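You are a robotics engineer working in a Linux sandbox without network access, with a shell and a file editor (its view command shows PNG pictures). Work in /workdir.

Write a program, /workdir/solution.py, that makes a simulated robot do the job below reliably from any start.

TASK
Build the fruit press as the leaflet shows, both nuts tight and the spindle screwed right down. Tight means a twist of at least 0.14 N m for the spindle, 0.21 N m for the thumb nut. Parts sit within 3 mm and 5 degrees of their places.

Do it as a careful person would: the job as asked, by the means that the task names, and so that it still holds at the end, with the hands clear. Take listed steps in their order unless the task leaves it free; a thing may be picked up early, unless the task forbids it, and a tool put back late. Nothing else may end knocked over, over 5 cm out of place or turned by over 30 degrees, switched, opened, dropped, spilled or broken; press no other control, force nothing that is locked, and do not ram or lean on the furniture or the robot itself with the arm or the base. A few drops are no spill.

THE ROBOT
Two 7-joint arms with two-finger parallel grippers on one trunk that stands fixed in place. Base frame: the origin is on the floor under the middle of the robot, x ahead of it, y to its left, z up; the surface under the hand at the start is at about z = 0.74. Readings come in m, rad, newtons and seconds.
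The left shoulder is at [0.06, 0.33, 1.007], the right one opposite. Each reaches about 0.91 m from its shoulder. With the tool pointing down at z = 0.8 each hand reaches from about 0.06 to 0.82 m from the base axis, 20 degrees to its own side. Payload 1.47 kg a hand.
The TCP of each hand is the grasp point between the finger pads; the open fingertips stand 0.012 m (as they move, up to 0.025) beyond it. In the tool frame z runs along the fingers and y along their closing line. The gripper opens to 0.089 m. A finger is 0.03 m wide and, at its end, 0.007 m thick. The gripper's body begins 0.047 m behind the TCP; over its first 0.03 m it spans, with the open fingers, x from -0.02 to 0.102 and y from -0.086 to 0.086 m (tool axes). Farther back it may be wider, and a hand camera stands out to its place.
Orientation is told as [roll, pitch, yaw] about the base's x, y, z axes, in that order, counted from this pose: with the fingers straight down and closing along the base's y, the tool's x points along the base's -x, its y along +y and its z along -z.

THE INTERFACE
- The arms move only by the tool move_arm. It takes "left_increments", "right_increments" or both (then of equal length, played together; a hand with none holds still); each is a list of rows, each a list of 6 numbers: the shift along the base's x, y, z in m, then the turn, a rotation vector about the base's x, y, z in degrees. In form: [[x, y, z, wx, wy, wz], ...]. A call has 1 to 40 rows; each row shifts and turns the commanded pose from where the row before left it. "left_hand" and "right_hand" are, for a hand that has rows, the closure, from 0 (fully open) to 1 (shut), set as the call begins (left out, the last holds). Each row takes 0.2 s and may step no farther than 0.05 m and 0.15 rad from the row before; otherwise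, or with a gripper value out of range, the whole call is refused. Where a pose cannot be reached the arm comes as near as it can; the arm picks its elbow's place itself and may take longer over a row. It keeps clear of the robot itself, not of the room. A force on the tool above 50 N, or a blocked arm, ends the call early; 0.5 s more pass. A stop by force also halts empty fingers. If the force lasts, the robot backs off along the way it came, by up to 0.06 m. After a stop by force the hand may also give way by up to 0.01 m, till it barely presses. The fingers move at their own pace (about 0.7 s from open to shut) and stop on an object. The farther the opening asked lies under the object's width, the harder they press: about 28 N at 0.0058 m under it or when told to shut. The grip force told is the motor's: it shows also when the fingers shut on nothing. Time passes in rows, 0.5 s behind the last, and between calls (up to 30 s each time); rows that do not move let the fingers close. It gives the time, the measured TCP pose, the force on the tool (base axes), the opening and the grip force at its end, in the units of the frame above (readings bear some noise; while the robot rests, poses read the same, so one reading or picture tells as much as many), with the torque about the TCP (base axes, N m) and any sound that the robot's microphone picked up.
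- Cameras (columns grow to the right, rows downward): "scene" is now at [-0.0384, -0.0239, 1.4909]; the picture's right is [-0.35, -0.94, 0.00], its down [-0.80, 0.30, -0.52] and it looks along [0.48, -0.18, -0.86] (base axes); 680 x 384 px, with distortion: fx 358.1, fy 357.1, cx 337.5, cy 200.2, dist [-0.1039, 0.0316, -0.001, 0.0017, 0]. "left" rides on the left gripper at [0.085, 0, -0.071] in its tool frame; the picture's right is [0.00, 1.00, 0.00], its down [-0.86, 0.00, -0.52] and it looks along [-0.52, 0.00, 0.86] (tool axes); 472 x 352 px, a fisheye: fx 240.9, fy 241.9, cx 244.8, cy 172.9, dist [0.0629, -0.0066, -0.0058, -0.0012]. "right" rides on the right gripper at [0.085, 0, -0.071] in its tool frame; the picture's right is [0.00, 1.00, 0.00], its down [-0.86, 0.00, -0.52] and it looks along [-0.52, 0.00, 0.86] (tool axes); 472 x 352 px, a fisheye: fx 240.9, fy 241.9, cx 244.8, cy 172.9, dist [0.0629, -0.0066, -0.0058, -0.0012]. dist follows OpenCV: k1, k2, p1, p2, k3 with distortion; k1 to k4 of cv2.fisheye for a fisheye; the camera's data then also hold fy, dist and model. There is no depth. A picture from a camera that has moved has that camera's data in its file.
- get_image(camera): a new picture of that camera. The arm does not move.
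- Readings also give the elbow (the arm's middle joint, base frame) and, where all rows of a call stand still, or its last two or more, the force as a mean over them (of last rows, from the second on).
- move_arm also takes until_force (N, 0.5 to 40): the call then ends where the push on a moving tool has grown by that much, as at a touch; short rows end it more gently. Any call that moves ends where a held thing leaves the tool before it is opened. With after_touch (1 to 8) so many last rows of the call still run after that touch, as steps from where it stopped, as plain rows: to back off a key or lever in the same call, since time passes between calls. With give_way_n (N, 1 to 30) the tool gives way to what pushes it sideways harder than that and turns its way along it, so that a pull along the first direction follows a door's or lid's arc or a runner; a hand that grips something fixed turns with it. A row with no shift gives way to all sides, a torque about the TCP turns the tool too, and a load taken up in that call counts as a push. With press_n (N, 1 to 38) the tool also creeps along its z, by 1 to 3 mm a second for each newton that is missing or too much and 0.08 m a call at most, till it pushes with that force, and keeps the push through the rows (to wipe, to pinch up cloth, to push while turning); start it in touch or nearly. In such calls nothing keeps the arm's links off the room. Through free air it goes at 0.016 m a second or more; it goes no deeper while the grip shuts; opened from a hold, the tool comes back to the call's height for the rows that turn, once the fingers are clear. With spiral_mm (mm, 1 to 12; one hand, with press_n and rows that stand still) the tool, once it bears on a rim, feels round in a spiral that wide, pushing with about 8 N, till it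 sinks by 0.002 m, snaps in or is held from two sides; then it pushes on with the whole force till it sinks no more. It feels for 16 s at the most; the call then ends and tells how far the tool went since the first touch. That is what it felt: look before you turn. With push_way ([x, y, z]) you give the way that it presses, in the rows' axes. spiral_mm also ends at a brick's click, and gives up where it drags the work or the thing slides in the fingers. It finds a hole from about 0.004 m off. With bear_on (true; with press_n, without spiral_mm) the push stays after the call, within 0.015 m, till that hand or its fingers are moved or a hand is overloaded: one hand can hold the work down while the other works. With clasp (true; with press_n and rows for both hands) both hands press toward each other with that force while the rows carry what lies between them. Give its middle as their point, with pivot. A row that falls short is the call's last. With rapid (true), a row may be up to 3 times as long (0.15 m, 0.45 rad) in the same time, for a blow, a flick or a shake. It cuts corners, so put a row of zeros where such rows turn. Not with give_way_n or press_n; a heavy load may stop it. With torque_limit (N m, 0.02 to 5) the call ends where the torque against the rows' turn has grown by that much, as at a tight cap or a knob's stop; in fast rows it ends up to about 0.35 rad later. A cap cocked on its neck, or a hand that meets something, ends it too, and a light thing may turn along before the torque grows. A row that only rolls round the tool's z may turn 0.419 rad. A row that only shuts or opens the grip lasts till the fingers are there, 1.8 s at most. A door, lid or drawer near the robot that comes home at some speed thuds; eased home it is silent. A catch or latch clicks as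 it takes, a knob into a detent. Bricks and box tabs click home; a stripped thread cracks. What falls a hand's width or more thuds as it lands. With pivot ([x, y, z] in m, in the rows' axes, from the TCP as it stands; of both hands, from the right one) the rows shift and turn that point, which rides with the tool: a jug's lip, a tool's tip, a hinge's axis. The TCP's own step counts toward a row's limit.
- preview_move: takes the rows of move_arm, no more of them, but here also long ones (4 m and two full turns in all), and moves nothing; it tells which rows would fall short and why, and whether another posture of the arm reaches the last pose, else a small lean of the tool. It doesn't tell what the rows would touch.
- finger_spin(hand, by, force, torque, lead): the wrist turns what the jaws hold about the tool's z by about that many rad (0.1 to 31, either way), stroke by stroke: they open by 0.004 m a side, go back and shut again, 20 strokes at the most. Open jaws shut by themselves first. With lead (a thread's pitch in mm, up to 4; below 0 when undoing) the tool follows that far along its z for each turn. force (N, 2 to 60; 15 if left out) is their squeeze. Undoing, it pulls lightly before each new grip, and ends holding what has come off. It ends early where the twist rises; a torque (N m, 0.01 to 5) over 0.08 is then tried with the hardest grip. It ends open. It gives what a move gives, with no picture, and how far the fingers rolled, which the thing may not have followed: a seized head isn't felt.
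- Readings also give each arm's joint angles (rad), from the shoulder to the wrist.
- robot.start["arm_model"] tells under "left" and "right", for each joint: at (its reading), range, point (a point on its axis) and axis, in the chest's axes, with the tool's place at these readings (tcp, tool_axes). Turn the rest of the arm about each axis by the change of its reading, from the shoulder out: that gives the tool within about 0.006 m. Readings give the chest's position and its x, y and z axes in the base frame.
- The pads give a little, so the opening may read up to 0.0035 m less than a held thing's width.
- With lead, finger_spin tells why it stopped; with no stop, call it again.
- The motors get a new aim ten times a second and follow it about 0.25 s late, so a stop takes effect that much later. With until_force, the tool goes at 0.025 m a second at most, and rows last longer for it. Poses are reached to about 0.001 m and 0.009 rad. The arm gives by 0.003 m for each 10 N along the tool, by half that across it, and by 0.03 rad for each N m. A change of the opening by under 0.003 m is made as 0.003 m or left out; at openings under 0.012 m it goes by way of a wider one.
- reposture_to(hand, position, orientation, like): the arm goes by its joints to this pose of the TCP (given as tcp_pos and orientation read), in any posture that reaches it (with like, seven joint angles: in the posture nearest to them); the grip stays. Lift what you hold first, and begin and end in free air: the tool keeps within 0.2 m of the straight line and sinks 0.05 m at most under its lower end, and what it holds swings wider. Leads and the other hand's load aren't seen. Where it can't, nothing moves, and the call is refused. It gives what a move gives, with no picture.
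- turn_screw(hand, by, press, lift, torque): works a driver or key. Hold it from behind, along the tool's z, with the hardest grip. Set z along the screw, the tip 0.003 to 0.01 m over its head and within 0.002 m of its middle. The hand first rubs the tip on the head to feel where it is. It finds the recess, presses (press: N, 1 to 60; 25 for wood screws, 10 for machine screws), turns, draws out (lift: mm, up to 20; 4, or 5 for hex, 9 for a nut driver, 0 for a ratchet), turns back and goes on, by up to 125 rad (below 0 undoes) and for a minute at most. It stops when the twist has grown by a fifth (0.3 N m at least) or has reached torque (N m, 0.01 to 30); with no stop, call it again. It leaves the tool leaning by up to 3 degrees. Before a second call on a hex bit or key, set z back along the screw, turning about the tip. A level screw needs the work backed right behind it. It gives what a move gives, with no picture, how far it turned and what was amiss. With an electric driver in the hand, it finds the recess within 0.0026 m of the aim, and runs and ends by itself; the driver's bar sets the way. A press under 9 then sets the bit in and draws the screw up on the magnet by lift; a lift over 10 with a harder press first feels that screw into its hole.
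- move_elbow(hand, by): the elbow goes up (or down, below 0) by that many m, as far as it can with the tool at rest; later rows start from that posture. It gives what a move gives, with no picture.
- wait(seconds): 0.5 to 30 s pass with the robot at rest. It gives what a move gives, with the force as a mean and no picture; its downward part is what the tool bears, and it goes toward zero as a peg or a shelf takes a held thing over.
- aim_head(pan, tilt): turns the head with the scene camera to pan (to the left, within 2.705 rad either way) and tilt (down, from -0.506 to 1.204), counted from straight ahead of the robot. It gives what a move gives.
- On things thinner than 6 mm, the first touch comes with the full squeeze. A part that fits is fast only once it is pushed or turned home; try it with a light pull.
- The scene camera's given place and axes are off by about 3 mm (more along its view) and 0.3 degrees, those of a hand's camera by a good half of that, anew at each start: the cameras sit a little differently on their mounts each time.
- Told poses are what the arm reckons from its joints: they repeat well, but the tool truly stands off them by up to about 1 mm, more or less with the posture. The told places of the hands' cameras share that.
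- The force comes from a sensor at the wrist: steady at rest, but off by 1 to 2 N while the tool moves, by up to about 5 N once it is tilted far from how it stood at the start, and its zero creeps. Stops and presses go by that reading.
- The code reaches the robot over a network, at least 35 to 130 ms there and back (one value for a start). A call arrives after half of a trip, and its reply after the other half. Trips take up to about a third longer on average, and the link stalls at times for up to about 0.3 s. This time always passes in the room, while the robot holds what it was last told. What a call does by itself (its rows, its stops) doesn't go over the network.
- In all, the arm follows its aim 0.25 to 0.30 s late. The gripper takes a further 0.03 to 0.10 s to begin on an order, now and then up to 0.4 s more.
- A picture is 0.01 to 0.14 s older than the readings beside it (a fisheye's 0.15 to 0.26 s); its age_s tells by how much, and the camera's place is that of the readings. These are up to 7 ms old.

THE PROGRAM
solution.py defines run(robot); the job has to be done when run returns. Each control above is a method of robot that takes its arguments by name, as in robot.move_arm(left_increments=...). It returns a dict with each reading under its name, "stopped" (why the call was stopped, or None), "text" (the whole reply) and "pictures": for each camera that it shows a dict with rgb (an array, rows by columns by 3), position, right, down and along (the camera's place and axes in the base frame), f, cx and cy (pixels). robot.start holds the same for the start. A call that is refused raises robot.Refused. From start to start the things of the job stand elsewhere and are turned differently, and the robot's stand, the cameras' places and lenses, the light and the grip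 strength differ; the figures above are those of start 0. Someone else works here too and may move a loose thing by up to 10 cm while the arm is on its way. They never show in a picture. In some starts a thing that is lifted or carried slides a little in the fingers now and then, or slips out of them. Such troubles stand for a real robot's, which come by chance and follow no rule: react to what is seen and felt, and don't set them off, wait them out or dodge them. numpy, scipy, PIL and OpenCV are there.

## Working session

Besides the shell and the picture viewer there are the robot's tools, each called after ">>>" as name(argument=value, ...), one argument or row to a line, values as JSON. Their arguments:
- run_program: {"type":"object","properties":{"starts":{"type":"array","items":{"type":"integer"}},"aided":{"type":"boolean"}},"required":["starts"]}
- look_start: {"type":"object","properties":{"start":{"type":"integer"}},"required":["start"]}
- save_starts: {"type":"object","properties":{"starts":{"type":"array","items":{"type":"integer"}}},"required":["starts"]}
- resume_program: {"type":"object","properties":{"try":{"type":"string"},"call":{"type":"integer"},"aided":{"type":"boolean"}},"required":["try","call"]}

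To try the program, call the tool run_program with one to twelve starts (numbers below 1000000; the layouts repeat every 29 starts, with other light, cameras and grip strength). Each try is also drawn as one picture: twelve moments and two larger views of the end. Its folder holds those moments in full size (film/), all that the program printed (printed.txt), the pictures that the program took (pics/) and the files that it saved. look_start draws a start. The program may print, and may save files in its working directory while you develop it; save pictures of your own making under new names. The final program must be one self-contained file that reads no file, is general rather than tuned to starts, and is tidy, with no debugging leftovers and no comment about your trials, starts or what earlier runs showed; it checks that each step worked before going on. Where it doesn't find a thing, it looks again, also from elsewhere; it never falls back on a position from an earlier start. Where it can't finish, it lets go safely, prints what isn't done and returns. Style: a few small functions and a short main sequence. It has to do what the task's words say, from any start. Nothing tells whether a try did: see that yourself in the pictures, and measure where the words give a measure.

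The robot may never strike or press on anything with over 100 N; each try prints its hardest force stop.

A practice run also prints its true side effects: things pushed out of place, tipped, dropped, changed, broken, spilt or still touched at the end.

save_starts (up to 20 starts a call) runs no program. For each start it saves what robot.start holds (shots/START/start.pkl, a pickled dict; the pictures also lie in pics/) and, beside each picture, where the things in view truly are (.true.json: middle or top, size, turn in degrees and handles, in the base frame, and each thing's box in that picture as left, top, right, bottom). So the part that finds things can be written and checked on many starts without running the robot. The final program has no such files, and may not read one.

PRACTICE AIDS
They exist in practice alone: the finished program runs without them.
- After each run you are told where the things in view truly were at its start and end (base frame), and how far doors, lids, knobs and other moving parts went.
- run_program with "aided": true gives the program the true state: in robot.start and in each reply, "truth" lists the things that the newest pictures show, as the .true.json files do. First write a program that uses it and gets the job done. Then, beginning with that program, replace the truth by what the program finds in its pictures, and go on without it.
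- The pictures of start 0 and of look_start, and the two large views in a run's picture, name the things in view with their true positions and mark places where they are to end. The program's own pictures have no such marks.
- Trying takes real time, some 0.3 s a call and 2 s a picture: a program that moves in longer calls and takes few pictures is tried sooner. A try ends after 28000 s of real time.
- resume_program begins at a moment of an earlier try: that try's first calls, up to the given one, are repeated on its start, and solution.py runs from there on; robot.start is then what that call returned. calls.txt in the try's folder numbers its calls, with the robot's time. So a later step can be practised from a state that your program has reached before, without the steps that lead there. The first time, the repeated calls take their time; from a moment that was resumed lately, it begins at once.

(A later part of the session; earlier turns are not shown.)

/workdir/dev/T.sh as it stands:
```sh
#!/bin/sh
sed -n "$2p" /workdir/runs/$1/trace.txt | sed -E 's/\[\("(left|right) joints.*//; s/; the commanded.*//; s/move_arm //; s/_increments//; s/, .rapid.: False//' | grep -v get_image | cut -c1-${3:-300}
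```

>>> run_program(
  starts=[24,9],
  aided=true,
)

```text
start 24: the program ran to its end; ended at 637 s after 310 calls; force stops 0; side effects: tq nut1 on the floor; picture: runs/028_start24/film.png
truly, at the start (base frame, m): stave middle [0.511, 0.142, 0.801], turned -66.0 degrees; stave middle [0.591, 0.14, 0.801], turned -66.0 degrees; stave middle [0.552, 0.049, 0.801], turned -66.0 degrees; stave middle [0.618, 0.077, 0.801], turned -66.0 degrees; stave middle [0.564, 0.202, 0.801], turned -66.0 degrees; stave middle [0.539, 0.08, 0.801], turned -66.0 degrees; stave middle [0.632, 0.046, 0.801], turned -66.0 degrees; stave middle [0.566, 0.017, 0.801], turned -66.0 degrees; stave middle [0.577, 0.171, 0.801], turned -66.0 degrees; stave middle [0.498, 0.173, 0.801], turned -66.0 degrees; stave middle [0.605, 0.109, 0.801], turned -66.0 degrees; stave middle [0.525, 0.111, 0.801], turned -66.0 degrees; black hoop middle [0.353, 0.169, 0.749], turned -98.0 degrees; red top hoop middle [0.58, -0.297, 0.75], turned 88.0 degrees; pressing plate middle [0.625, -0.454, 0.761], turned 12.0 degrees; pressing block middle [0.442, -0.341, 0.806], turned 123.0 degrees
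truly, at the end (base frame, m): stave middle [0.511, 0.142, 0.801], turned -66.0 degrees; stave middle [0.591, 0.14, 0.801], turned -66.0 degrees; stave middle [0.552, 0.049, 0.801], turned -66.0 degrees; stave middle [0.618, 0.077, 0.801], turned -66.0 degrees; stave middle [0.564, 0.202, 0.801], turned -66.0 degrees; stave middle [0.539, 0.08, 0.801], turned -66.0 degrees; stave middle [0.632, 0.046, 0.801], turned -66.0 degrees; stave middle [0.566, 0.017, 0.801], turned -66.0 degrees; stave middle [0.577, 0.171, 0.801], turned -66.0 degrees; stave middle [0.498, 0.173, 0.801], turned -66.0 degrees; stave middle [0.605, 0.109, 0.801], turned -66.0 degrees; stave middle [0.525, 0.111, 0.801], turned -66.0 degrees; black hoop middle [0.353, 0.169, 0.749], turned -98.0 degrees; red top hoop middle [0.58, -0.297, 0.75], turned 88.0 degrees; pressing plate middle [0.625, -0.454, 0.761], turned 12.0 degrees; pressing block middle [0.442, -0.341, 0.806], turned 123.0 degrees
CRASH TypeError("'NoneType' object is not subscriptable")

start 9: the program ran to its end; ended at 1981 s after 756 calls; force stops 0; side effects: none; picture: runs/028_start9/film.png
truly, at the start (base frame, m): stave middle [0.475, 0.198, 0.801], turned -107.0 degrees; stave middle [0.533, 0.144, 0.801], turned -107.0 degrees; stave middle [0.444, 0.1, 0.801], turned -107.0 degrees; stave middle [0.513, 0.079, 0.801], turned -107.0 degrees; stave middle [0.554, 0.209, 0.801], turned -107.0 degrees; stave middle [0.454, 0.133, 0.801], turned -107.0 degrees; stave middle [0.503, 0.047, 0.801], turned -107.0 degrees; stave middle [0.434, 0.068, 0.801], turned -107.0 degrees; stave middle [0.543, 0.176, 0.801], turned -107.0 degrees; stave middle [0.485, 0.23, 0.801], turned -107.0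 degrees; stave middle [0.523, 0.111, 0.801], turned -107.0 degrees; stave middle [0.465, 0.165, 0.801], turned -107.0 degrees; black hoop middle [0.302, 0.175, 0.749], turned -90.0 degrees; red top hoop middle [0.501, -0.348, 0.75], turned 163.0 degrees; pressing plate middle [0.304, -0.587, 0.761], turned -92.0 degrees; pressing block middle [0.543, -0.483, 0.806], turned -90.0 degrees
truly, at the end (base frame, m): stave middle [0.415, -0.065, 0.829], turned 180.0 degrees; stave middle [0.533, 0.144, 0.801], turned -107.0 degrees; stave middle [0.444, 0.1, 0.801], turned -107.0 degrees; stave middle [0.36, -0.12, 0.829], turned 90.0 degrees; stave middle [0.554, 0.209, 0.801], turned -107.0 degrees; stave middle [0.455, 0.133, 0.801], turned -107.0 degrees; stave middle [0.503, 0.046, 0.801], turned -107.0 degrees; stave middle [0.434, 0.068, 0.801], turned -107.0 degrees; stave middle [0.543, 0.176, 0.801], turned -107.0 degrees; stave middle [0.485, 0.23, 0.801], turned -107.0 degrees; stave middle [0.523, 0.111, 0.801], turned -107.0 degrees; stave middle [0.465, 0.165, 0.801], turned -107.0 degrees; black hoop middle [0.302, 0.175, 0.749], turned -90.0 degrees; red top hoop middle [0.501, -0.348, 0.75], turned 163.0 degrees; pressing plate middle [0.304, -0.587, 0.761], turned -92.0 degrees; pressing block middle [0.543, -0.483, 0.806], turned -90.0 degrees
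```

```bash
cd /workdir; grep -vE "SAVED|mouth" runs/028_start24/log.txt | sed -E 's/ +/ /g; s/stopped in row [0-9]+ \((right|left) hand\)://; s/; the commanded.*//' | awk '/=====/{f=1} f' | cut -c1-150 | head -42
```

```text
 28 43s ===== nut over
 30 77s found thumb nut 1.40+0.79 [ 295.16 -470.16 749. ] t0 0.97+0.59 [ 294.66 -468.09 752.99] t54
thumb nut: there is no way to grip it
 33 88s dragged right [-30. -51.96 0. ] 26.20 [-0.4 0. -0.1] None
 36 92s found thumb nut 1.40+0.77 [ 270.19 -482.99 749. ] t0 0.98+0.56 [ 264.57 -483.01 753.2 ] t45
 44 106s found thumb nut 1.37+0.68 [ 270.33 -483.83 749. ] t0 0.88+0.37 [ 269. -480.9 752.66] t49
thumb nut: there is no way to grip it
 47 121s dragged right [-30. -51.96 0. ] 26.62 [1.5 4.9 8.6] None
 50 125s found thumb nut 1.41+0.77 [ 255.87 -480.26 749. ] t0 0.96+0.58 [ 251.02 -476.82 753.09] t45
 58 139s found thumb nut 1.43+0.82 [ 255.76 -480.65 749. ] t0 0.89+0.43 [ 254.31 -478.88 752.65] t50
thumb nut: there is no way to grip it
 61 153s dragged right [-30. -51.96 0. ] 27.02 [-0.6 -0.1 0.1] None
 64 157s found thumb nut 0.30+0.86 [ 303.02 -417.32 749. ] t0 0.65+0.49 [ 338.68 -381.12 756.67] t89
 70 167s found thumb nut 0.35+0.84 [ 302.82 -417.39 749. ] t0 0.38+0.59 [ 354.08 -340.06 749. ] t180
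 84 188s found thumb nut 0.41+0.41 [857.79 311.41 754.51] t90 0.40+0.40 [ 371.36 -381.42 757.41] t89
 86 200s found thumb nut 0.15+0.18 [820.53 257.17 753.04] t49 0.23+0.07 [755.5 177.32 754.01] t90
 92 210s found thumb nut 0.53+0.55 [871.47 379.21 754.25] t92 0.47+0.52 [876.75 254.15 752.67] t49
 94 216s found thumb nut 0.43+0.92 [ 374.27 -363.69 756.58] t88 0.27+0.93 [ 302.72 -415.98 749. ] t0
 100 226s found thumb nut 0.29+0.88 [ 302.59 -416.28 749. ] t0 0.43+0.72 [ 374.05 -363.81 759.02] t86
 102 232s found thumb nut 0.43+0.90 [ 374.78 -365.91 756.52] t90 0.27+0.91 [ 302.23 -415.95 749. ] t0
 108 242s found thumb nut 0.30+0.85 [ 302.32 -416.14 749. ] t0 0.42+0.51 [ 370.01 -370.49 754.03] t86
 120 260s found thumb nut 0.47+0.56 [858.03 312.26 754.85] t90 0.40+0.55 [858.82 363.93 753.09] t50
 122 271s found thumb nut 0.17+0.22 [819.07 261.35 753.26] t50 0.24+0.10 [817.94 261.34 754.2 ] t89
 128 281s found thumb nut 0.56+0.54 [870.64 378.85 754.16] t91 0.48+0.47 [870.35 252.64 752.65] t49
 132 288s found thumb nut 0.10+0.38 [839.68 269.05 749. ] t0 0.24+0.09 [813.63 264.46 754. ] t90
 138 298s found thumb nut 0.44+0.54 [848.23 337.53 752.68] t46 0.49+0.49 [868.12 381.49 754.76] t89
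 140 304s found thumb nut 0.22+0.15 [826.86 116.45 754. ] t90 0.17+0.17 [830.43 114.89 753.42] t49
 146 314s found thumb nut 0.43+0.67 [877.62 391.51 754.5 ] t49 0.56+0.49 [871.86 378.53 754.06] t91
thumb nut: it is lost
 148 320s found thumb nut 0.20+0.35 [561.4 -9.72 749. ] t0 0.22+0.29 [359.02 -89.8 749. ] t0
 154 330s found thumb nut 0.32+0.59 [ 470.67 -227.37 758.16] t88 0.23+0.65 [ 470.61 -220.53 757.71] t49
 168 353s found thumb nut 0.40+0.46 [856.62 312.02 754.66] t90 0.28+0.56 [860.94 258.63 752.65] t50
 170 365s found thumb nut 0.22+0.12 [820.79 239.57 754. ] t90 0.16+0.17 [818.04 264.1 753.25] t50
 176 375s found thumb nut 0.57+0.58 [871.04 379.03 754.03] t90 0.46+0.47 [874.26 255.81 752.67] t48
 178 380s found thumb nut 0.24+0.14 [826.66 120.51 754. ] t90 0.17+0.17 [830.34 120.66 753.35] t50
 184 390s found thumb nut 0.54+0.50 [871.64 259.62 752.67] t46 0.57+0.46 [873.28 377.92 754.06] t91
 186 397s found thumb nut 0.44+0.90 [ 374.06 -363.8 756.59] t87 0.27+0.94 [ 302.44 -416.38 749. ] t0
 192 407s found thumb nut 0.30+0.84 [ 302.51 -416.34 749. ] t0 0.43+0.70 [ 374.06 -363.77 759.08] t86
 204 425s found thumb nut 0.40+0.60 [858.97 362.45 753.33] t50 0.47+0.49 [857.57 312.06 754.59] t91
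 206 435s found thumb nut 0.15+0.21 [850.04 228.08 753.04] t50 0.21+0.14 [849.49 234.97 754.68] t89
 212 445s found thumb nut 0.54+0.49 [868.31 381.7 754.69] t89 0.44+0.49 [872.73 250.24 752.66] t49
 214 451s found thumb nut 0.23+0.10 [816.36 262.52 754.1 ] t89 0.15+0.17 [816. 264.56 753. ] t49
```

```bash
cd /workdir; grep -vE "SAVED|mouth|gripped" runs/028_start9/log.txt | sed -E 's/ +/ /g; s/stopped in row [0-9]+ \((right|left) hand\)://; s/; the commanded.*//; s/ t([0-9]+) [01]\.[0-9]+\+.* t([0-9]+)$/ t\1 (t\2)/' | awk '/=====/{f=1} f' | cut -c1-125 | head -150
```

```text
 30 46s ===== nut over
 32 81s found thumb nut 1.41+0.84 [ 224.06 -463.35 749. ] t0 (t45)
 32 81s PLAN thumb nut table [ 566.29 -111.24 762. ] r x0 z3 lean30 c2.4 tw6/89 st0.28
 34 91s hover thumb nut 0.73 [ 0.8 -0.85 0. ] [0. 0. 0.]
 42 119s set down [-0.39 -0.17 -1.43] [-0.2 -0.4 0. ]
 45 121s sits thumb nut 0.31 [-0.01 -0.1 -0.2 ] [ 0.38 -0. -0.12]
 51 133s sits thumb nut 0.34 [-0.04 -0.81 -0.28] [ 0.71 -0. -0.02]
thumb nut: it is not as it was left
 59 146s lies at thumb nut 0.39 [ 2.13 -0.26 -1.97] [ 0.89 0. -0.1 ]
 63 153s found thumb nut 0.89+0.62 [ 559.8 -129.78 754.17] t92 (t0)
 69 165s found thumb nut 0.88+0.52 [ 556.84 -125.13 754.49] t77 (t46)
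 69 165s PLAN thumb nut table [316.29 38.76 762. ] r x0 z2 lean45 c4.0 tw-112/73 st0.59
 73 186s hover thumb nut 0.52 [1.34 0.59 1.15] [ 1.42 0.04 -0.89]
 82 217s set down [-0.09 0.26 -4.36] [ 0.1 0.1 -1.1]
 85 219s sits thumb nut 0.54 [ 1.83 1.71 -3.56] [ 1.45 0.01 -0.63]
 85 219s PLAN thumb nut table [541.29 -45.24 758. ] r x8 z-5 lean45 c5.0 tw30/117 st0.55
 89 227s hover thumb nut 0.30 [-1.64 0.94 1.48] [-0.98 -0.02 -1.94]
thumb nut: it is not where it was
 93 234s found thumb nut 0.85+0.60 [319.94 37.04 754.52] t91 (t0)
 101 249s found thumb nut 0.82+0.53 [320.49 37.34 754.31] t93 (t0)
 101 249s PLAN thumb nut table [ 566.29 -129.24 762. ] l x0 z2 lean45 c4.0 tw144/-66 st0.50
 117 290s calibrated left 0.69 [ 0.51 -1.21 -0.72] [-0.09 0.11 -0.08] [ 416.3 -120.7 740.6] [0. 0. 0.2]
 121 300s hover thumb nut 0.47 [-0.72 -0.89 -0.02] [-0.1 -0.04 1.84]
 131 332s set down [-0.01 -0.58 -3.77] [ 0.6 -0.7 -1.5]
 134 334s sits thumb nut 0.55 [ 0.65 -1.03 -0.66] [-0.84 0. -1.38]
 134 334s PLAN thumb nut table [541.29 -45.24 758. ] r x8 z-5 lean45 c5.0 tw-86/117 st0.43
 142 351s hover thumb nut 0.33 [0.38 1.05 0. ] [ 0.66 0.02 -3.32]
thumb nut: it is not where it was
 144 356s found thumb nut 0.90+0.54 [ 563.46 -118.8 749. ] t0 (t86)
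 150 368s found thumb nut 0.86+0.59 [ 563.2 -114.89 754. ] t90 (t0)
 150 368s PLAN thumb nut table [316.29 38.76 762. ] r x0 z2 lean45 c4.0 tw91/73 st0.42
 154 389s hover thumb nut 0.71 [ 0.4 0.84 -0.02] [-0.11 0. -1.22]
 165 417s set down [-0.39 -0.34 -3.96] [-0.3 0.1 -0.6]
 168 419s sits thumb nut 0.59 [ 0.43 -1.49 -3.36] [ 0.93 0.01 -0.43]
 168 419s PLAN thumb nut table [541.29 -45.24 758. ] l x8 z-5 lean45 c5.0 tw97/-111 st0.22
 176 438s hover thumb nut 0.44 [-0.65 -1.83 -1.72] [-0.97 0. -0.28]
 188 473s set down [0.52 0.25 0.23] [ 1.1 -0.6 -0.5]
 191 475s sits thumb nut 0.30 [-0.55 0.26 6.61] [ 0.18 -0.18 -0.01]
 197 487s sits thumb nut 0.33 [-0.4 0.5 0.46] [-0.87 0.57 0.02]
thumb nut: it is not as it was left
 207 506s lies at thumb nut 0.70 [-3.16 -3.45 -0.46] [ 0.59 -1.83 0.03]
 207 506s PLAN thumb nut table [541.29 -45.24 758. ] l x8 z-5 lean45 c5.0 tw-111/-111 st0.58
 215 525s hover thumb nut 0.63 [-0.06 -0.02 1.51] [-1. 1.33 -0.06]
 223 549s set down [0.12 0.35 1.23] [ 1. -0.6 -0.1]
 226 551s sits thumb nut 0.54 [ 1.3 -0.34 4.61] [-0.63 -1.18 0.17]
 232 564s found thumb nut 1.43+0.75 [541.94 -46.33 749. ] t0 (t180)
 238 577s found thumb nut 1.18+0.57 [541.76 -45.76 749. ] t180 (t0)
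 238 577s moved [ 0.47 -0.52 0. ] tilt 180.00
 238 577s ===== nut drag
 241 589s dragged right [ 45.96 -38.57 0. ] 22.05 [-3.2 0.9 7. ] None
 244 592s found thumb nut 1.21+0.72 [586.6 -81.15 749. ] t180 (t0)
 250 604s found thumb nut 1.18+0.55 [586.11 -81.35 749. ] t180 (t0)
 250 604s moved [ 44.35 -35.6 0. ] tilt 180.00
 250 604s ===== nut back
 250 604s PLAN thumb nut table [ 566.29 -111.24 762. ] r x8 z-5 lean45 c5.0 tw90/57 st0.46
 254 641s hover thumb nut 0.66 [-0.38 -0.18 0.25] [-0.93 -0.43 -0.01]
 263 658s set down [ 0.31 -0.13 192.54] [ 0.3 0.5 -0.4]
 266 661s sits thumb nut 0.00 [0. 0. 0.] [0. 0. 0.]
 272 673s sits thumb nut 0.05 [ 4.49 -0.17 0.51] [ 0. -0.02 0.11]
thumb nut: it is not as it was left
 278 684s lies at thumb nut 0.05 [ 4.42 -0.4 0.46] [ 0. -0.02 0.08]
 282 692s found thumb nut 1.20+0.76 [580.74 7.79 749. ] t180 (t0)
 288 703s found thumb nut 1.21+0.52 [580.55 6.9 749. ] t180 (t0)
 288 703s PLAN thumb nut table [ 566.29 -111.24 762. ] r x8 z-5 lean45 c5.0 tw94/57 st0.52
 292 740s hover thumb nut 0.66 [-0.73 -0.73 0.34] [-0.3 -1.4 0.07]
 300 767s set down [ 1.21 0.87 -3.36] [-0.1 0.2 0. ]
 303 769s sits thumb nut 0.33 [ 1.3 0.97 -0.17] [-0.69 -0. 0.3 ]
 309 781s sits thumb nut 0.39 [ 1.65 -1.17 -0.7 ] [-0.09 0.03 -0.13]
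thumb nut: it is not as it was left
 315 793s lies at thumb nut 0.65 [ 1.12 0.72 -6.72] [ 0.15 -0.01 -0.58]
 315 793s PLAN thumb nut table [541.29 -45.24 740. ] r x0 z3 lean30 c2.4 tw102/-41 st0.44
 321 806s hover thumb nut 0.69 [ 0.98 -0.64 -1.33] [-0.99 0.02 -1.03]
 331 836s set down [-0.02 -0.06 0.81] [ 0.2 0. -0.3]
 334 838s sits thumb nut 0.81 [ 1.85 -0.48 -1.29] [ 0.32 0.11 -0.01]
 336 842s found thumb nut 1.41+0.96 [543.3 -46.1 749. ] t0 (t52)
 342 854s found thumb nut 1.39+0.75 [543.21 -45.62 749. ] t0 (t50)
 342 854s moved [ 1.92 -0.37 0. ] tilt 0.00
 344 861s found rack 0.75+0.60 [495.2 137.98 748.5 ] t0 (t0)
 344 861s ===== lay
 344 861s PLAN stave table [ 566.29 -120.24 740. ] r x0 z87 lean0 c0.7 tw31/67 st0.54
 346 869s hover rack 0.57 [-0.11 -0.03 0. ] [0. 0. 0.05]
 354 893s set down [ 0.31 -0.16 2.78] [-0.1 0.1 0.2]
 357 895s sits stave 0.68 [ 0.65 -1.81 -1.78] [-0.03 -0.16 0.06]
 357 895s PLAN stave table [ 566.29 -250.24 746. ] r x-0 z80 lean-55 c6.5 tw-55/60 st0.30
 359 900s hover stave 0.73 [-0.96 -0.9 0. ] [0. 0. 0.04]
stave:  the held thing left the tool
 368 912s found stave 1.24+0.79 [565.73 -56.76 753.09] t91 (t89)
 374 943s found stave 1.26+0.74 [565.83 -56.8 751.67] t90 (t90)
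 374 943s PLAN stave table [ 566.29 -120.24 740. ] r x-1 z80 lean-45 c6.0 tw-86/87 st0.43
 378 977s hover stave 0.76 [-0.31 -0.6 0.02] [ 0.12 1.93 -0.1 ]
 387 1002s set down [-0.69 -0.23 68.17] [-0.1 0.5 0.1]
 390 1004s sits stave 0.30 [ 0.86 -1.3 -0.13] [0.39 0.36 0.32]
 396 1016s sits stave 0.20 [ 0.03 -0.94 3.94] [ 0.42 -1.56 0.37]
stave: it is not as it was left
 404 1030s lies at stave 0.21 [-0.83 -0.67 7.77] [ 0.89 -0.84 0.37]
 406 1035s found stave 1.17+0.73 [ 568.04 -187.25 753.2 ] t89 (t84)
 412 1064s found stave 1.21+0.65 [ 568.17 -186.93 751.21] t90 (t90)
 412 1064s PLAN stave table [ 566.29 -120.24 740. ] l x1 z80 lean-55 c6.5 tw117/-77 st0.53
 420 1107s hover stave 0.59 [ 0.11 -1.69 0.04] [-0.27 0.67 0.69]
 430 1139s set down [ 0.21 -0.27 -0.98] [ 0.2 -1.3 0.5]
 433 1141s sits stave 0.57 [ 1.93 -0.81 1.47] [-0.04 0.05 -0.1 ]
 433 1141s PLAN stave table [ 566.29 -250.24 746. ] l x-0 z80 lean-55 c6.5 tw72/117 st0.46
 435 1146s hover stave 0.64 [ 1.38 -1.18 0. ] [0. 0. 0.01]
stave:  the held thing left the tool
 446 1169s found stave 1.21+0.78 [ 570.48 -142.44 754.8 ] t91 (t90)
 452 1198s found stave 1.04+0.74 [ 571.01 -143.8 746.67] t91 (t90)
 452 1198s PLAN stave table [ 527.4 -234.13 746. ] r x-0 z70 lean-70 c7.4 tw73/26 st0.49
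 456 1229s hover stave 0.67 [-0.46 -0.89 -1.01] [-0.63 0.29 0.11]
 464 1254s set down [0.6 0.03 0.71] [0. 0.6 0.8]
 467 1257s sits stave 0.76 [ 2.08 0.46 -0.68] [-0.21 0.25 -0.33]
 469 1260s found stave 1.05+0.76 [ 568.46 -195.15 753.14] t86 (t93)
 475 1290s found stave 1.26+0.75 [ 568.57 -195.29 746.57] t90 (t90)
 475 1290s moved [ 2.28 -0.05 0.57] tilt 90.10
 475 1290s ===== drag
 478 1322s dragged right [10.42 59.09 0. ] 20.91 [-0.5 -2.9 7.4] None
 481 1326s found stave 1.21+0.79 [ 580.04 -138.63 747.66] t89 (t93)
 487 1355s found stave 1.28+0.75 [ 579.9 -139.19 746.29] t90 (t90)
 487 1355s moved [11.33 56.09 -0.28] tilt 90.25
 487 1355s ===== stand
 487 1355s PLAN stave table [ 277.4 -431.35 746. ] r x-0 z40 lean-70 c7.4 tw22/-13 st0.57
 493 1393s hover stave 0.80 [ 0.78 0.45 -0.19] [-0.28 -0.51 -0.04]
 503 1421s set down [ 0.61 -0.06 0.61] [-0.3 -0.2 0.6]
 506 1424s sits stave 0.82 [ 0.13 0.87 -1.04] [ 0.15 0.16 -0.07]
 506 1424s PLAN stave base [-55. 0. 34.] r x-0 z80 lean-45 c6.0 tw-11/147 st0.46
 510 1430s hover stave 0.74 [1.25 1.03 0.33] [ 0.36 -0.16 -0.56]
 524 1453s in hand stave 0.70 foot [ 0.29 7.71 -2.11] [ 4.61 -0.33 -0.15] TRUE [0.7 2.6 1.35] tilt 8/4.7
 527 1458s anchor 0.69 [ 0.46 -0.17 0.54] [0. 0. 0.02]
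 532 1464s touch [-0.14 0.01 14.63] [0.1 0.1 0.8] 22.10 18.93
 539 1472s in hand stave 0.67 foot [ 0.25 -0.26 -0.76] [-0.01 -0.15 -0.08] TRUE [0.12 3.35 2.02] tilt 3/0.3
 542 1476s anchor 0.67 [ 0.48 -0.02 0.43] [0. 0. 0.]
 547 1482s touch [ 0.57 -0.52 13.68] [0. 0.1 0.5] 22.10 18.73
 554 1490s in hand stave 0.76 foot [0.13 9.08 0.83] [ 5.45 -0.14 -0.15] TRUE [-0.5 -0.35 1.67] tilt 3/5.3
 557 1495s anchor 0.64 [ 0.81 -0.23 0.84] [0. 0. 0.06]
 561 1500s touch [-0.11 -0.31 14.42] [-0.3 0.2 1.1] 22.10 21.12
 568 1508s in hand stave 0.75 foot [ 0.16 -0.17 -0.25] [-0.08 -0.08 0.27] TRUE [-0.69 -0.38 1.9 ] tilt 2/0.1
 571 1512s anchor 0.65 [0.4 0.2 0.72] [ 0. 0. -0.05]
 576 1519s touch [ 0.01 0.1 14.02] [0.1 0.1 0.4] 22.10 20.95
 583 1526s in hand stave 0.77 foot [ 0.25 0.28 -0.17] [ 0.13 -0.09 -0.04] TRUE [-0.14 -1.03 1.77] tilt 2/0.4
 586 1531s anchor 0.62 [0.09 0.27 0.67] [ 0. 0. -0.02]
 589 1536s touch [ 0.3 -0.59 14.15] [0.1 0. 0.3] 22.10 21.30
 596 1543s in hand stave 0.78 foot [ 0.27 -0.49 0.33] [-0.16 -0.1 -0.05] TRUE [-0.57 -0.39 1.64] tilt 2/0.4
 599 1548s anchor 0.65 [0.4 0.05 0.48] [ 0. 0. -0.02]
 604 1554s touch [-0.35 0.08 14.72] [-0.2 0.1 0.8] 22.10 21.48
stave: it does not go in
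 610 1582s set down [-0.12 1.13 -1.32] [-0.4 0.7 0.1]
 616 1590s found stave 1.23+0.66 [364.2 79.23 799. ] t0 (t0)
 622 1618s found stave 1.02+0.69 [364.76 78.95 795.07] t0 (t0)
 622 1618s PLAN stave base [-55. 0. 34.] r x4 z87 lean0 c0.7 tw81/55 st0.44
 624 1645s hover stave 0.63 [0.11 0.02 0. ] [-0. 0. 0.85]
 634 1658s in hand stave 0.82 foot [ 0.91 -0.41 -1.37] [ 0.29 -0.76 0.15] TRUE [0.94 1.09 1.38] tilt 0/0.8
```

```bash
cd /workdir; grep -E "^(260|261|262|263|385|386|387) " runs/028_start9/trace.txt | cut -c1-290; grep -vE "SAVED|mouth|gripped" runs/028_start9/log.txt | sed -E 's/ +/ /g; s/stopped in row [0-9]+ \((right|left) hand\)://; s/; the commanded.*//; s/ t([0-9]+) [01]\.[0-9]+\+.* t([0-9]+)$/ t\1 (t\2)/' | awk '/ 634 /{f=1} f' | cut -c1-125 | head -40;  python dev/fits.py 028_start9 6 220 r45:160,90,330,260 r73:160,90,330,260 r85:160,90,330,260 r89:160,90,330,260 r121:160,90,330,260 r154:160,90,330,260 r176:160,90,330,260 r215:160,90,330,260 r254:160,90,330,260 r303:160,90,330,260 r321:160,90,330,260 r334:160,90,330,260
```

```text
260 648.8 move_arm {'right_increments': 1, 'right_hand': 1.0} -> [0.5854, -0.0896, 0.7701] O[0.016, 0.768, -1.557] F[-0.1, 0.3, -0.2] M[-0.01, 0.01, 0.01] w0.0296 q[-0.035, 0.644, 0.295, 1.909, 0.995, 0.705, -2.203]  [("right joints allow a turn about the tool's z of", [5.236, -2.094])]
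261 652.0 move_arm {'right_increments': 13, 'rapid': False} -> [0.5836, -0.0879, 0.9991] O[0.007, 0.769, -1.567] F[-0.1, 0.3, -0.9] M[-0.02, 0.01, -0.01] w0.0296 q[-0.059, 0.234, 0.271, 1.838, 0.813, 1.061, -1.78]  [("right joints allow a turn about the tool's z of", [4.887, -1.222])]
262 656.6 move_arm {'right_increments': 20, 'rapid': False} -> [0.5666, -0.0996, 0.9977] O[0.002, -0.782, -1.572] F[0.1, 0.3, -1.2] M[-0.08, -0.01, -0.03] w0.0296 q[0.639, 0.705, 0.096, 1.061, -0.654, 1.899, -0.887]  [("right joints allow a turn about the tool's z of", [4.189, -2.269])]
263 658.5 move_arm {'right_increments': 40, 'until_force': 6} -> [0.5666, -0.0996, 0.964] O[0.0, -0.782, -1.572] F[0.3, 0.5, -0.4] M[-0.09, 0.0, -0.04] w0.0 q[0.628, 0.712, 0.101, 1.14, -0.646, 1.829, -0.84] stopped in row 7 (right hand): the held thing left the tool; the commanded pose is
385 987.2 move_arm {'right_increments': 13, 'rapid': False} -> [0.5726, -0.1114, 0.9986] O[-0.033, -0.796, 1.595] F[-0.3, 0.4, -0.2] M[-0.09, -0.01, -0.02] w0.012 q[0.319, 0.182, -0.202, 1.901, 0.937, 1.14, 1.234]  [("right joints allow a turn about the tool's z of", [1.745, -4.189])]
386 994.8 move_arm {'right_increments': 35, 'rapid': False} -> [0.5663, -0.1393, 1.0776] O[-0.007, 0.787, -1.577] F[-0.4, 0.3, -0.2] M[-0.06, -0.02, -0.03] w0.012 q[0.166, 0.106, -0.115, 1.773, 0.831, 1.323, -1.758]  [("right joints allow a turn about the tool's z of", [4.712, -1.222])]
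387 1001.8 move_arm {'right_increments': 40, 'until_force': 6} -> [0.5656, -0.1394, 0.9164] O[0.005, 0.785, -1.565] F[-0.1, 0.5, 0.1] M[-0.1, 0.01, -0.01] w0.0 q[0.225, 0.269, -0.143, 1.998, 0.986, 1.066, -2.077] stopped in row 33 (right hand): the held thing left the tool; the commanded p
 634 1658s in hand stave 0.82 foot [ 0.91 -0.41 -1.37] [ 0.29 -0.76 0.15] TRUE [0.94 1.09 1.38] tilt 0/0.8
 637 1663s anchor 0.70 [0.24 0.25 0.36] [0. 0. 0.04]
 643 1672s touch [-0.14 0.23 -1.17] [-0.5 0.1 0.2] 12.00 0.14
 647 1675s sits stave 0.84 [-0.38 1. -0.86] [ 0.88 0.13 -0.07]
 647 1675s ===== lay
 647 1675s PLAN stave table [ 566.29 -120.24 740. ] r x0 z87 lean0 c0.7 tw21/-23 st0.60
 649 1681s hover rack 0.63 [-0.36 0.73 0. ] [ 0. 0. -0.02]
 657 1706s set down [0.21 0.14 0.78] [-0.5 -0.2 0.2]
 660 1708s sits stave 0.70 [2.09 0.24 1.13] [ 0.07 -0.4 0.15]
 660 1708s PLAN stave table [ 566.29 -250.24 751. ] r x1 z80 lean-55 c6.5 tw-55/60 st0.30
 662 1712s hover stave 0.64 [-0.36 0.18 0. ] [ 0. 0. -0.09]
 671 1740s set down [ 0.21 0.46 -0.12] [-0.6 -0.2 -0.1]
 674 1742s sits stave 0.68 [ 1.54 -1.01 -0.29] [-0.58 0.44 -0.15]
 676 1746s found stave 1.23+0.76 [ 568.09 -194.98 754.09] t90 (t84)
 682 1776s found stave 1.04+0.64 [ 568.05 -195.05 751.36] t90 (t90)
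 682 1776s moved [1.76 0.19 0.36] tilt 90.34
 682 1776s ===== drag
 685 1806s dragged right [10.42 59.09 0. ] 21.24 [-2.4 -2. 8.7] None
 688 1810s found stave 1.24+0.78 [ 579.5 -138.08 764.82] t90 (t90)
 694 1839s found stave 1.04+0.69 [ 580.02 -137.79 751.39] t90 (t90)
 694 1839s moved [11.97 57.26 0.04] tilt 90.31
 694 1839s ===== stand
 694 1839s PLAN stave base [ 0. 55. 34.] r x-1 z80 lean-45 c6.0 tw56/-61 st0.60
 700 1872s hover stave 0.76 [ 0.03 1.04 -0.61] [-0.39 0.37 0.04]
 713 1892s in hand stave 0.80 foot [-0.62 0.04 -3.32] [0.06 0.4 0.1 ] TRUE [-0.49 0.64 1.18] tilt 0/0.2
 716 1897s anchor 0.72 [-0.44 0.29 0.65] [ 0. 0. -0.]
 722 1905s touch [0.03 0.25 2.16] [-0.9 0.9 -0.1] 12.00 5.35
 726 1909s sits stave 0.70 [ 1.31 -0.44 0.03] [-0.25 -1. 0.3 ]
 726 1909s ===== spindle drag
 728 1912s found spindle 0.60+0.70 [ 331.05 -234.98 751.05] t86 (t85)
 734 1924s found spindle 0.62+0.75 [ 330.84 -235.22 750.87] t83 (t83)
 741 1947s dragged left [ 30. -51.96 0. ] 18.89 [-0.5 -0.7 0.6] None
 748 1960s found spindle 0.61+0.79 [ 353.6 -261.94 753.23] t90 (t90)
 754 1972s found spindle 0.64+0.75 [ 353.48 -261.48 753.25] t90 (t90)
 754 1972s moved [ 22.64 -26.26 2.37] tilt 90.12
```

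View /workdir/dev/a.png

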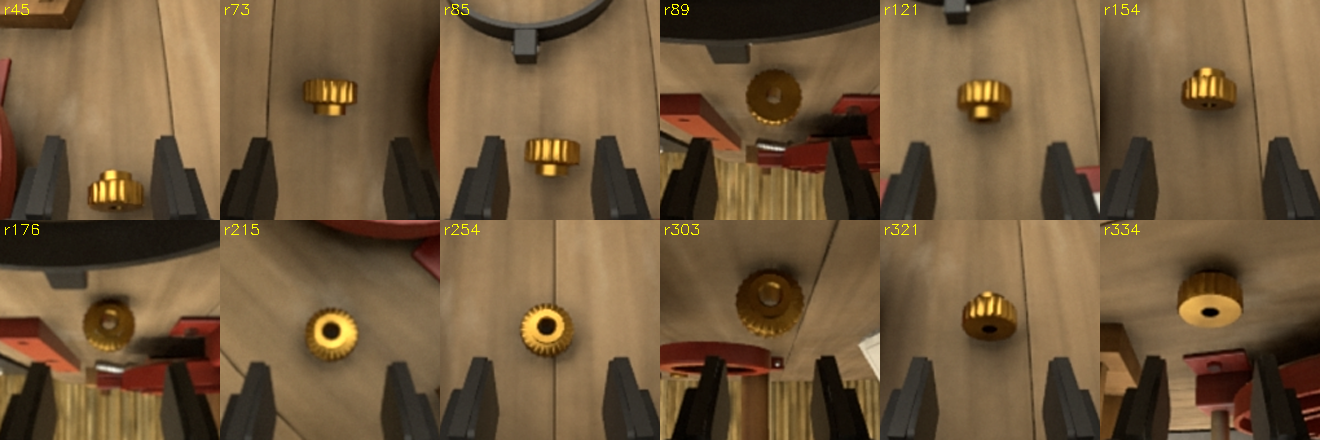

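```bash
cd /workdir; wc -l src/*.py; cat src/geometry.py src/parts.py
```

```text
  156 src/geometry.py
  162 src/hand.py
  148 src/look.py
   23 src/main.py
   60 src/parts.py
  353 src/plan.py
   68 src/search.py
  335 src/steps.py
  120 src/vision.py
 1425 total
import contextlib
import copy
import dataclasses
import functools
import itertools

import cv2
import numpy as np
from scipy.spatial import KDTree
from scipy.spatial.transform import Rotation

MM = 0.001


class Trouble(Exception):
    """A step did not go as it should."""


# ---------------------------------------------------------------- frames and shapes

def frame(at=(0, 0, 0), turn=(0, 0, 0)):
    """A pose as a 4x4 matrix, from a place and a rotation vector in degrees."""
    pose = np.eye(4)
    pose[:3, :3] = Rotation.from_rotvec(turn, degrees=True).as_matrix()
    pose[:3, 3] = at
    return pose


def yawed(degrees):
    return frame(turn=(0, 0, degrees))


def shifted(pose, x=0.0, y=0.0, z=0.0):
    return frame((x, y, z)) @ pose


def inverse(pose):
    return np.linalg.inv(pose)


def apply(pose, points):
    return np.asarray(points) @ pose[:3, :3].T + pose[:3, 3]


def turn_of(pose):
    return Rotation.from_matrix(pose[:3, :3]).as_rotvec(degrees=True)


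def around(radius, degrees, z=0):
    return radius * np.cos(np.radians(degrees)), radius * np.sin(np.radians(degrees)), z


def bearing_of(vector):
    return np.degrees(np.arctan2(vector[1], vector[0]))


def wrapped(degrees):
    return (degrees + 180) % 360 - 180


def apart(one, other):
    return np.linalg.norm(one[:3, 3] - other[:3, 3])


def both(make):
    return [make(-1), make(1)]


class Solid:
    """A box or a rod, or a hole of that form, within a part. Sizes and places are in mm."""

    def __init__(self, size, heights, at=(0, 0, 0), turn=(0, 0, 0), hole=False, seen=True):
        self.round, self.hole, self.seen = np.isscalar(size), hole, seen
        self.half = np.r_[np.broadcast_to(size, 2), heights[1] - heights[0]] * MM / 2
        self.pose = frame(np.multiply(at, MM), turn) @ frame((0, 0, np.mean(heights) * MM))
        self.back = inverse(self.pose)

    def distance(self, points):
        over = np.abs(self.back[:3, :3] @ points.T + self.back[:3, 3:])
        over = [np.hypot(*over[:2]), over[2]] if self.round else over
        over = over - self.half[int(self.round):, None]
        return np.sqrt((np.maximum(over, 0) ** 2).sum(0)) + np.minimum(over.max(0), 0)

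    def edges(self, eye, step):
        """Points along the edges and the outline seen from the eye, and their directions."""
        points, ways, lines = [], [], []
        if self.round:
            radius, height = self.half[1:]
            angle = np.linspace(0, 2 * np.pi, max(12, round(6.3 * radius / step)), endpoint=False)
            for z in (-height, height):
                points.append(np.c_[radius * np.cos(angle), radius * np.sin(angle), 0 * angle + z])
                ways.append(np.c_[-np.sin(angle), np.cos(angle), 0 * angle])
            x, y, _ = apply(self.back, eye)
            spread = np.degrees(np.arccos(radius / max(radius, np.hypot(x, y))))
            if not self.hole:
                lines = both(lambda s: (around(radius, bearing_of((x, y)) + s * spread), 2))
        else:
            for axis, a, b in itertools.product(range(3), (-1, 1), (-1, 1)):
                lines.append((np.roll([0, a, b], axis) * self.half, axis))
        for middle, axis in lines:
            count = max(1, round(2 * self.half[axis] / step))
            along = (2 * np.arange(count) + 1 - count) / (count + 0.5) * self.half[axis]
            points.append(middle + np.outer(along, np.eye(3)[axis]))
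            ways.append(np.tile(np.eye(3)[axis], (count, 1)))
        return apply(self.pose, np.vstack(points)), np.vstack(ways) @ self.pose[:3, :3].T


class Shape:
    """Solids and holes, taken in their order. `points` lie along all of its edges."""

    def __init__(self, *solids):
        self.solids = solids
        points = np.vstack([solid.edges(eye, 4 * MM)[0] for solid in solids for eye in np.diag((9, 9, 0))[:1 + solid.round]])
        self.low, self.high = points.min(0), points.max(0)
        self.middle = (self.low + self.high) / 2
        self.radius = np.linalg.norm(points - self.middle, axis=1).max()
        self.points = points[np.abs(self.distance(points)) < 0.2 * MM]

    def distance(self, points, horizon=0.02):
        """The signed distance of points from the shape, up to a horizon."""
        near = np.all((points > self.low - horizon) & (points < self.high + horizon), -1)
        result, close = np.full(near.shape, float(horizon)), points[near]
        gaps = result[near]
        for solid in self.solids if len(close) else ():
            own = solid.distance(close)
            gaps = np.maximum(gaps, -own) if solid.hole else np.minimum(gaps, own)
        result[near] = gaps
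        return result

    def edges(self, eye, step):
        points, ways = map(np.vstack, zip(*(solid.edges(eye, step) for solid in self.solids if solid.seen)))
        real = np.abs(self.distance(points)) < 0.2 * MM
        return points[real], ways[real]


def hidden(eye, points, bodies):
    """Which points lie behind one of the bodies, given as (shape, pose) pairs."""
    length = np.linalg.norm(eye - points, axis=1, keepdims=True)
    steps = np.c_[np.arange(1, 30, 2) * MM + 0 * length, 0.032 + np.linspace(0, 1, 70) * (length - 0.07)]
    rays = points[:, None] + (steps / length)[..., None] * (eye - points)[:, None]
    behind = np.zeros(len(points), bool)
    for shape, pose in bodies:
        behind[~behind] = shape.distance(apply(inverse(pose), rays[~behind]), 0).min(1) < -0.2 * MM
    return behind


def gap(shape, pose, bodies):
    """The least distance between a shape and the bodies, below 0 where they overlap."""
    least, places = 0.02, inverse(pose) @ np.reshape([place for _, place in bodies], (-1, 4, 4))
    middles = np.reshape([apply(place, other.middle) for (other, _), place in zip(bodies, places)], (-1, 3))
    for (other, _), place, distance in zip(bodies, places, shape.distance(middles, 0.4)):
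        if distance < other.radius + least:
            horizon = max(least, 0)
            least = min(least, other.distance(apply(inverse(place), shape.points), horizon).min(),
                        shape.distance(apply(place, other.points), horizon).min())
    return least


# ---------------------------------------------------------------- the kit

TABLE_Z = 0.74
BASE = Shape(*both(lambda s: Solid((100, 40), (0, 7), (0, s * 94, 0))),
             *both(lambda s: Solid((40, 24), (7, 32), (0, s * 100, 0))),
             Solid((30, 22), (28, 37), (-101, 0, 0), seen=False),
             Solid(176, (30, 46)), Solid(168, (34, 47), hole=True),
             Solid(136, (34, 50)), Solid(90, (34, 50), hole=True),
             *[Solid((12.6, 22.6), (34, 50), around(55, a), (0, 0, a), hole=True) for a in range(0, 360, 30)],
             *both(lambda s: Solid(14, (32, 184), (0, s * 100, 0))),
             *both(lambda s: Solid(7, (184, 214), (0, s * 100, 0))))
PLATE = Shape(Solid(87.5, (0, 14.5)), Solid(24, (14, 42)))
BLOCK = Shape(Solid(44, (0, 131)), Solid(25, (-1, 29), hole=True, seen=False))
SOCKET = Shape(Solid(25, (-0.5, 0)))
STAVE_SIZES = ((22, 12), (3, 107)), ((19, 9), (0, 110))
STAVE = Shape(*[Solid(*sizes) for sizes in STAVE_SIZES])
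LUGS = both(lambda s: Solid((20, 14), (2, 18), (s * 74, 0, 0)))
BLACK_HOOP = Shape(*LUGS, Solid(134, (0, 18)), Solid(126, (0, 18), hole=True), Solid(126, (-30, 50), hole=True, seen=False))
RED_HOOP = Shape(*LUGS, Solid(132, (0, 21)), Solid(126, (0, 18), hole=True), Solid(100, (17, 21), hole=True),
                 Solid(100, (-30, 50), hole=True, seen=False))
BAR = Shape(Solid((232, 32), (0, 16)), Solid(14.5, (0, 16), hole=True),
            *both(lambda s: Solid(8.4, (0, 16), (s * 100, 0, 0), hole=True)))
NUT = Shape(Solid(18, (0, 6), seen=False), Solid(18, (0, 0.1)), Solid(28, (6, 18)), Solid(8, (0, 18), hole=True))
SPINDLE = Shape(Solid(13.2, (0, 48)), Solid(24.3, (47.5, 66)), Solid(20.5, (47.5, 68)),
                Solid(13.6, (-45, 45), (0, 0, 57.5), (0, 90, 0)))
HOLDER = Shape(Solid((70, 60), (0, 30)), Solid(15, (4, 30), hole=True))
POCKETS = [frame((x * MM, y * MM, 6 * MM)) for x in range(-85, 86, 34) for y in (-36, 36)]
RACK = Shape(Solid((223, 118), (0, 17)), *[Solid((23, 13), (0, 11), p[:3, 3] / MM, hole=True) for p in POCKETS])
LEAFLET = Shape(Solid((60, 450), (0, 370), (26, 0, -15), (0, 30, 0)))


def flipped(shape):
    """The turn that stands a shape on its head."""
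    return frame((0, 0, shape.low[2] + shape.high[2]), (180, 0, 0))


def resting(shape, tilt, roll=0, z=0):
    """A shape rolled about its z and tipped over, its middle over the origin and its lowest point at z mm."""
    pose = frame(turn=(tilt, 0, 0)) @ frame(-shape.middle, (0, 0, roll))
    return shifted(pose, z=z * MM - apply(pose, shape.points)[:, 2].min())


FALLEN_BLOCK = [resting(BLOCK, tilt) for tilt in (90, 75)]
FALLEN_NUT = [resting(NUT, tilt) for tilt in (180, 90, 50)]
FALLEN_STAVE = [resting(STAVE, tilt, roll, z) for tilt, z in ((90, 0), (90, 18), (77, 0), (66, 0)) for roll in (0, 90)]
FALLEN_STAVE += [resting(STAVE, tilt, 0, z) for tilt, z in ((0, 6), (0, 18), (13, 6), (50, 15))]
LYING_SPINDLE = [frame((0, 0, 12.5 * MM), (-84, 0, 0)) @ frame((0, 0, -58 * MM), (0, 0, roll)) for roll in (-6, 6)]

# Bounds of redness, blueness and brightness, counted from the table's.
RED = (0.3, 3), (-0.6, 1), (-3, 1)
HANDLE = (0.22, 3), (-0.8, 0.2), (-3, 1)
BLACK = (-1, -0.08), (0.08, 2), (-3, -0.2)
STEEL = (-1, -0.08), (0.12, 2), (-0.3, 3)
PAPER = (-1, -0.08), (0.12, 2), (0.2, 3)
BRASS = (-0.05, 0.3), (-3, -0.3), (-1, 3)
DARK_WOOD = (0.06, 0.3), (-0.45, -0.06), (-1, 0.4)
PALE_WOOD = (0, 0.25), (-0.45, -0.06), (-0.3, 1)
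BRIGHT_WOOD = (-0.05, 0.08), (-0.35, -0.04), (0.12, 1)
```

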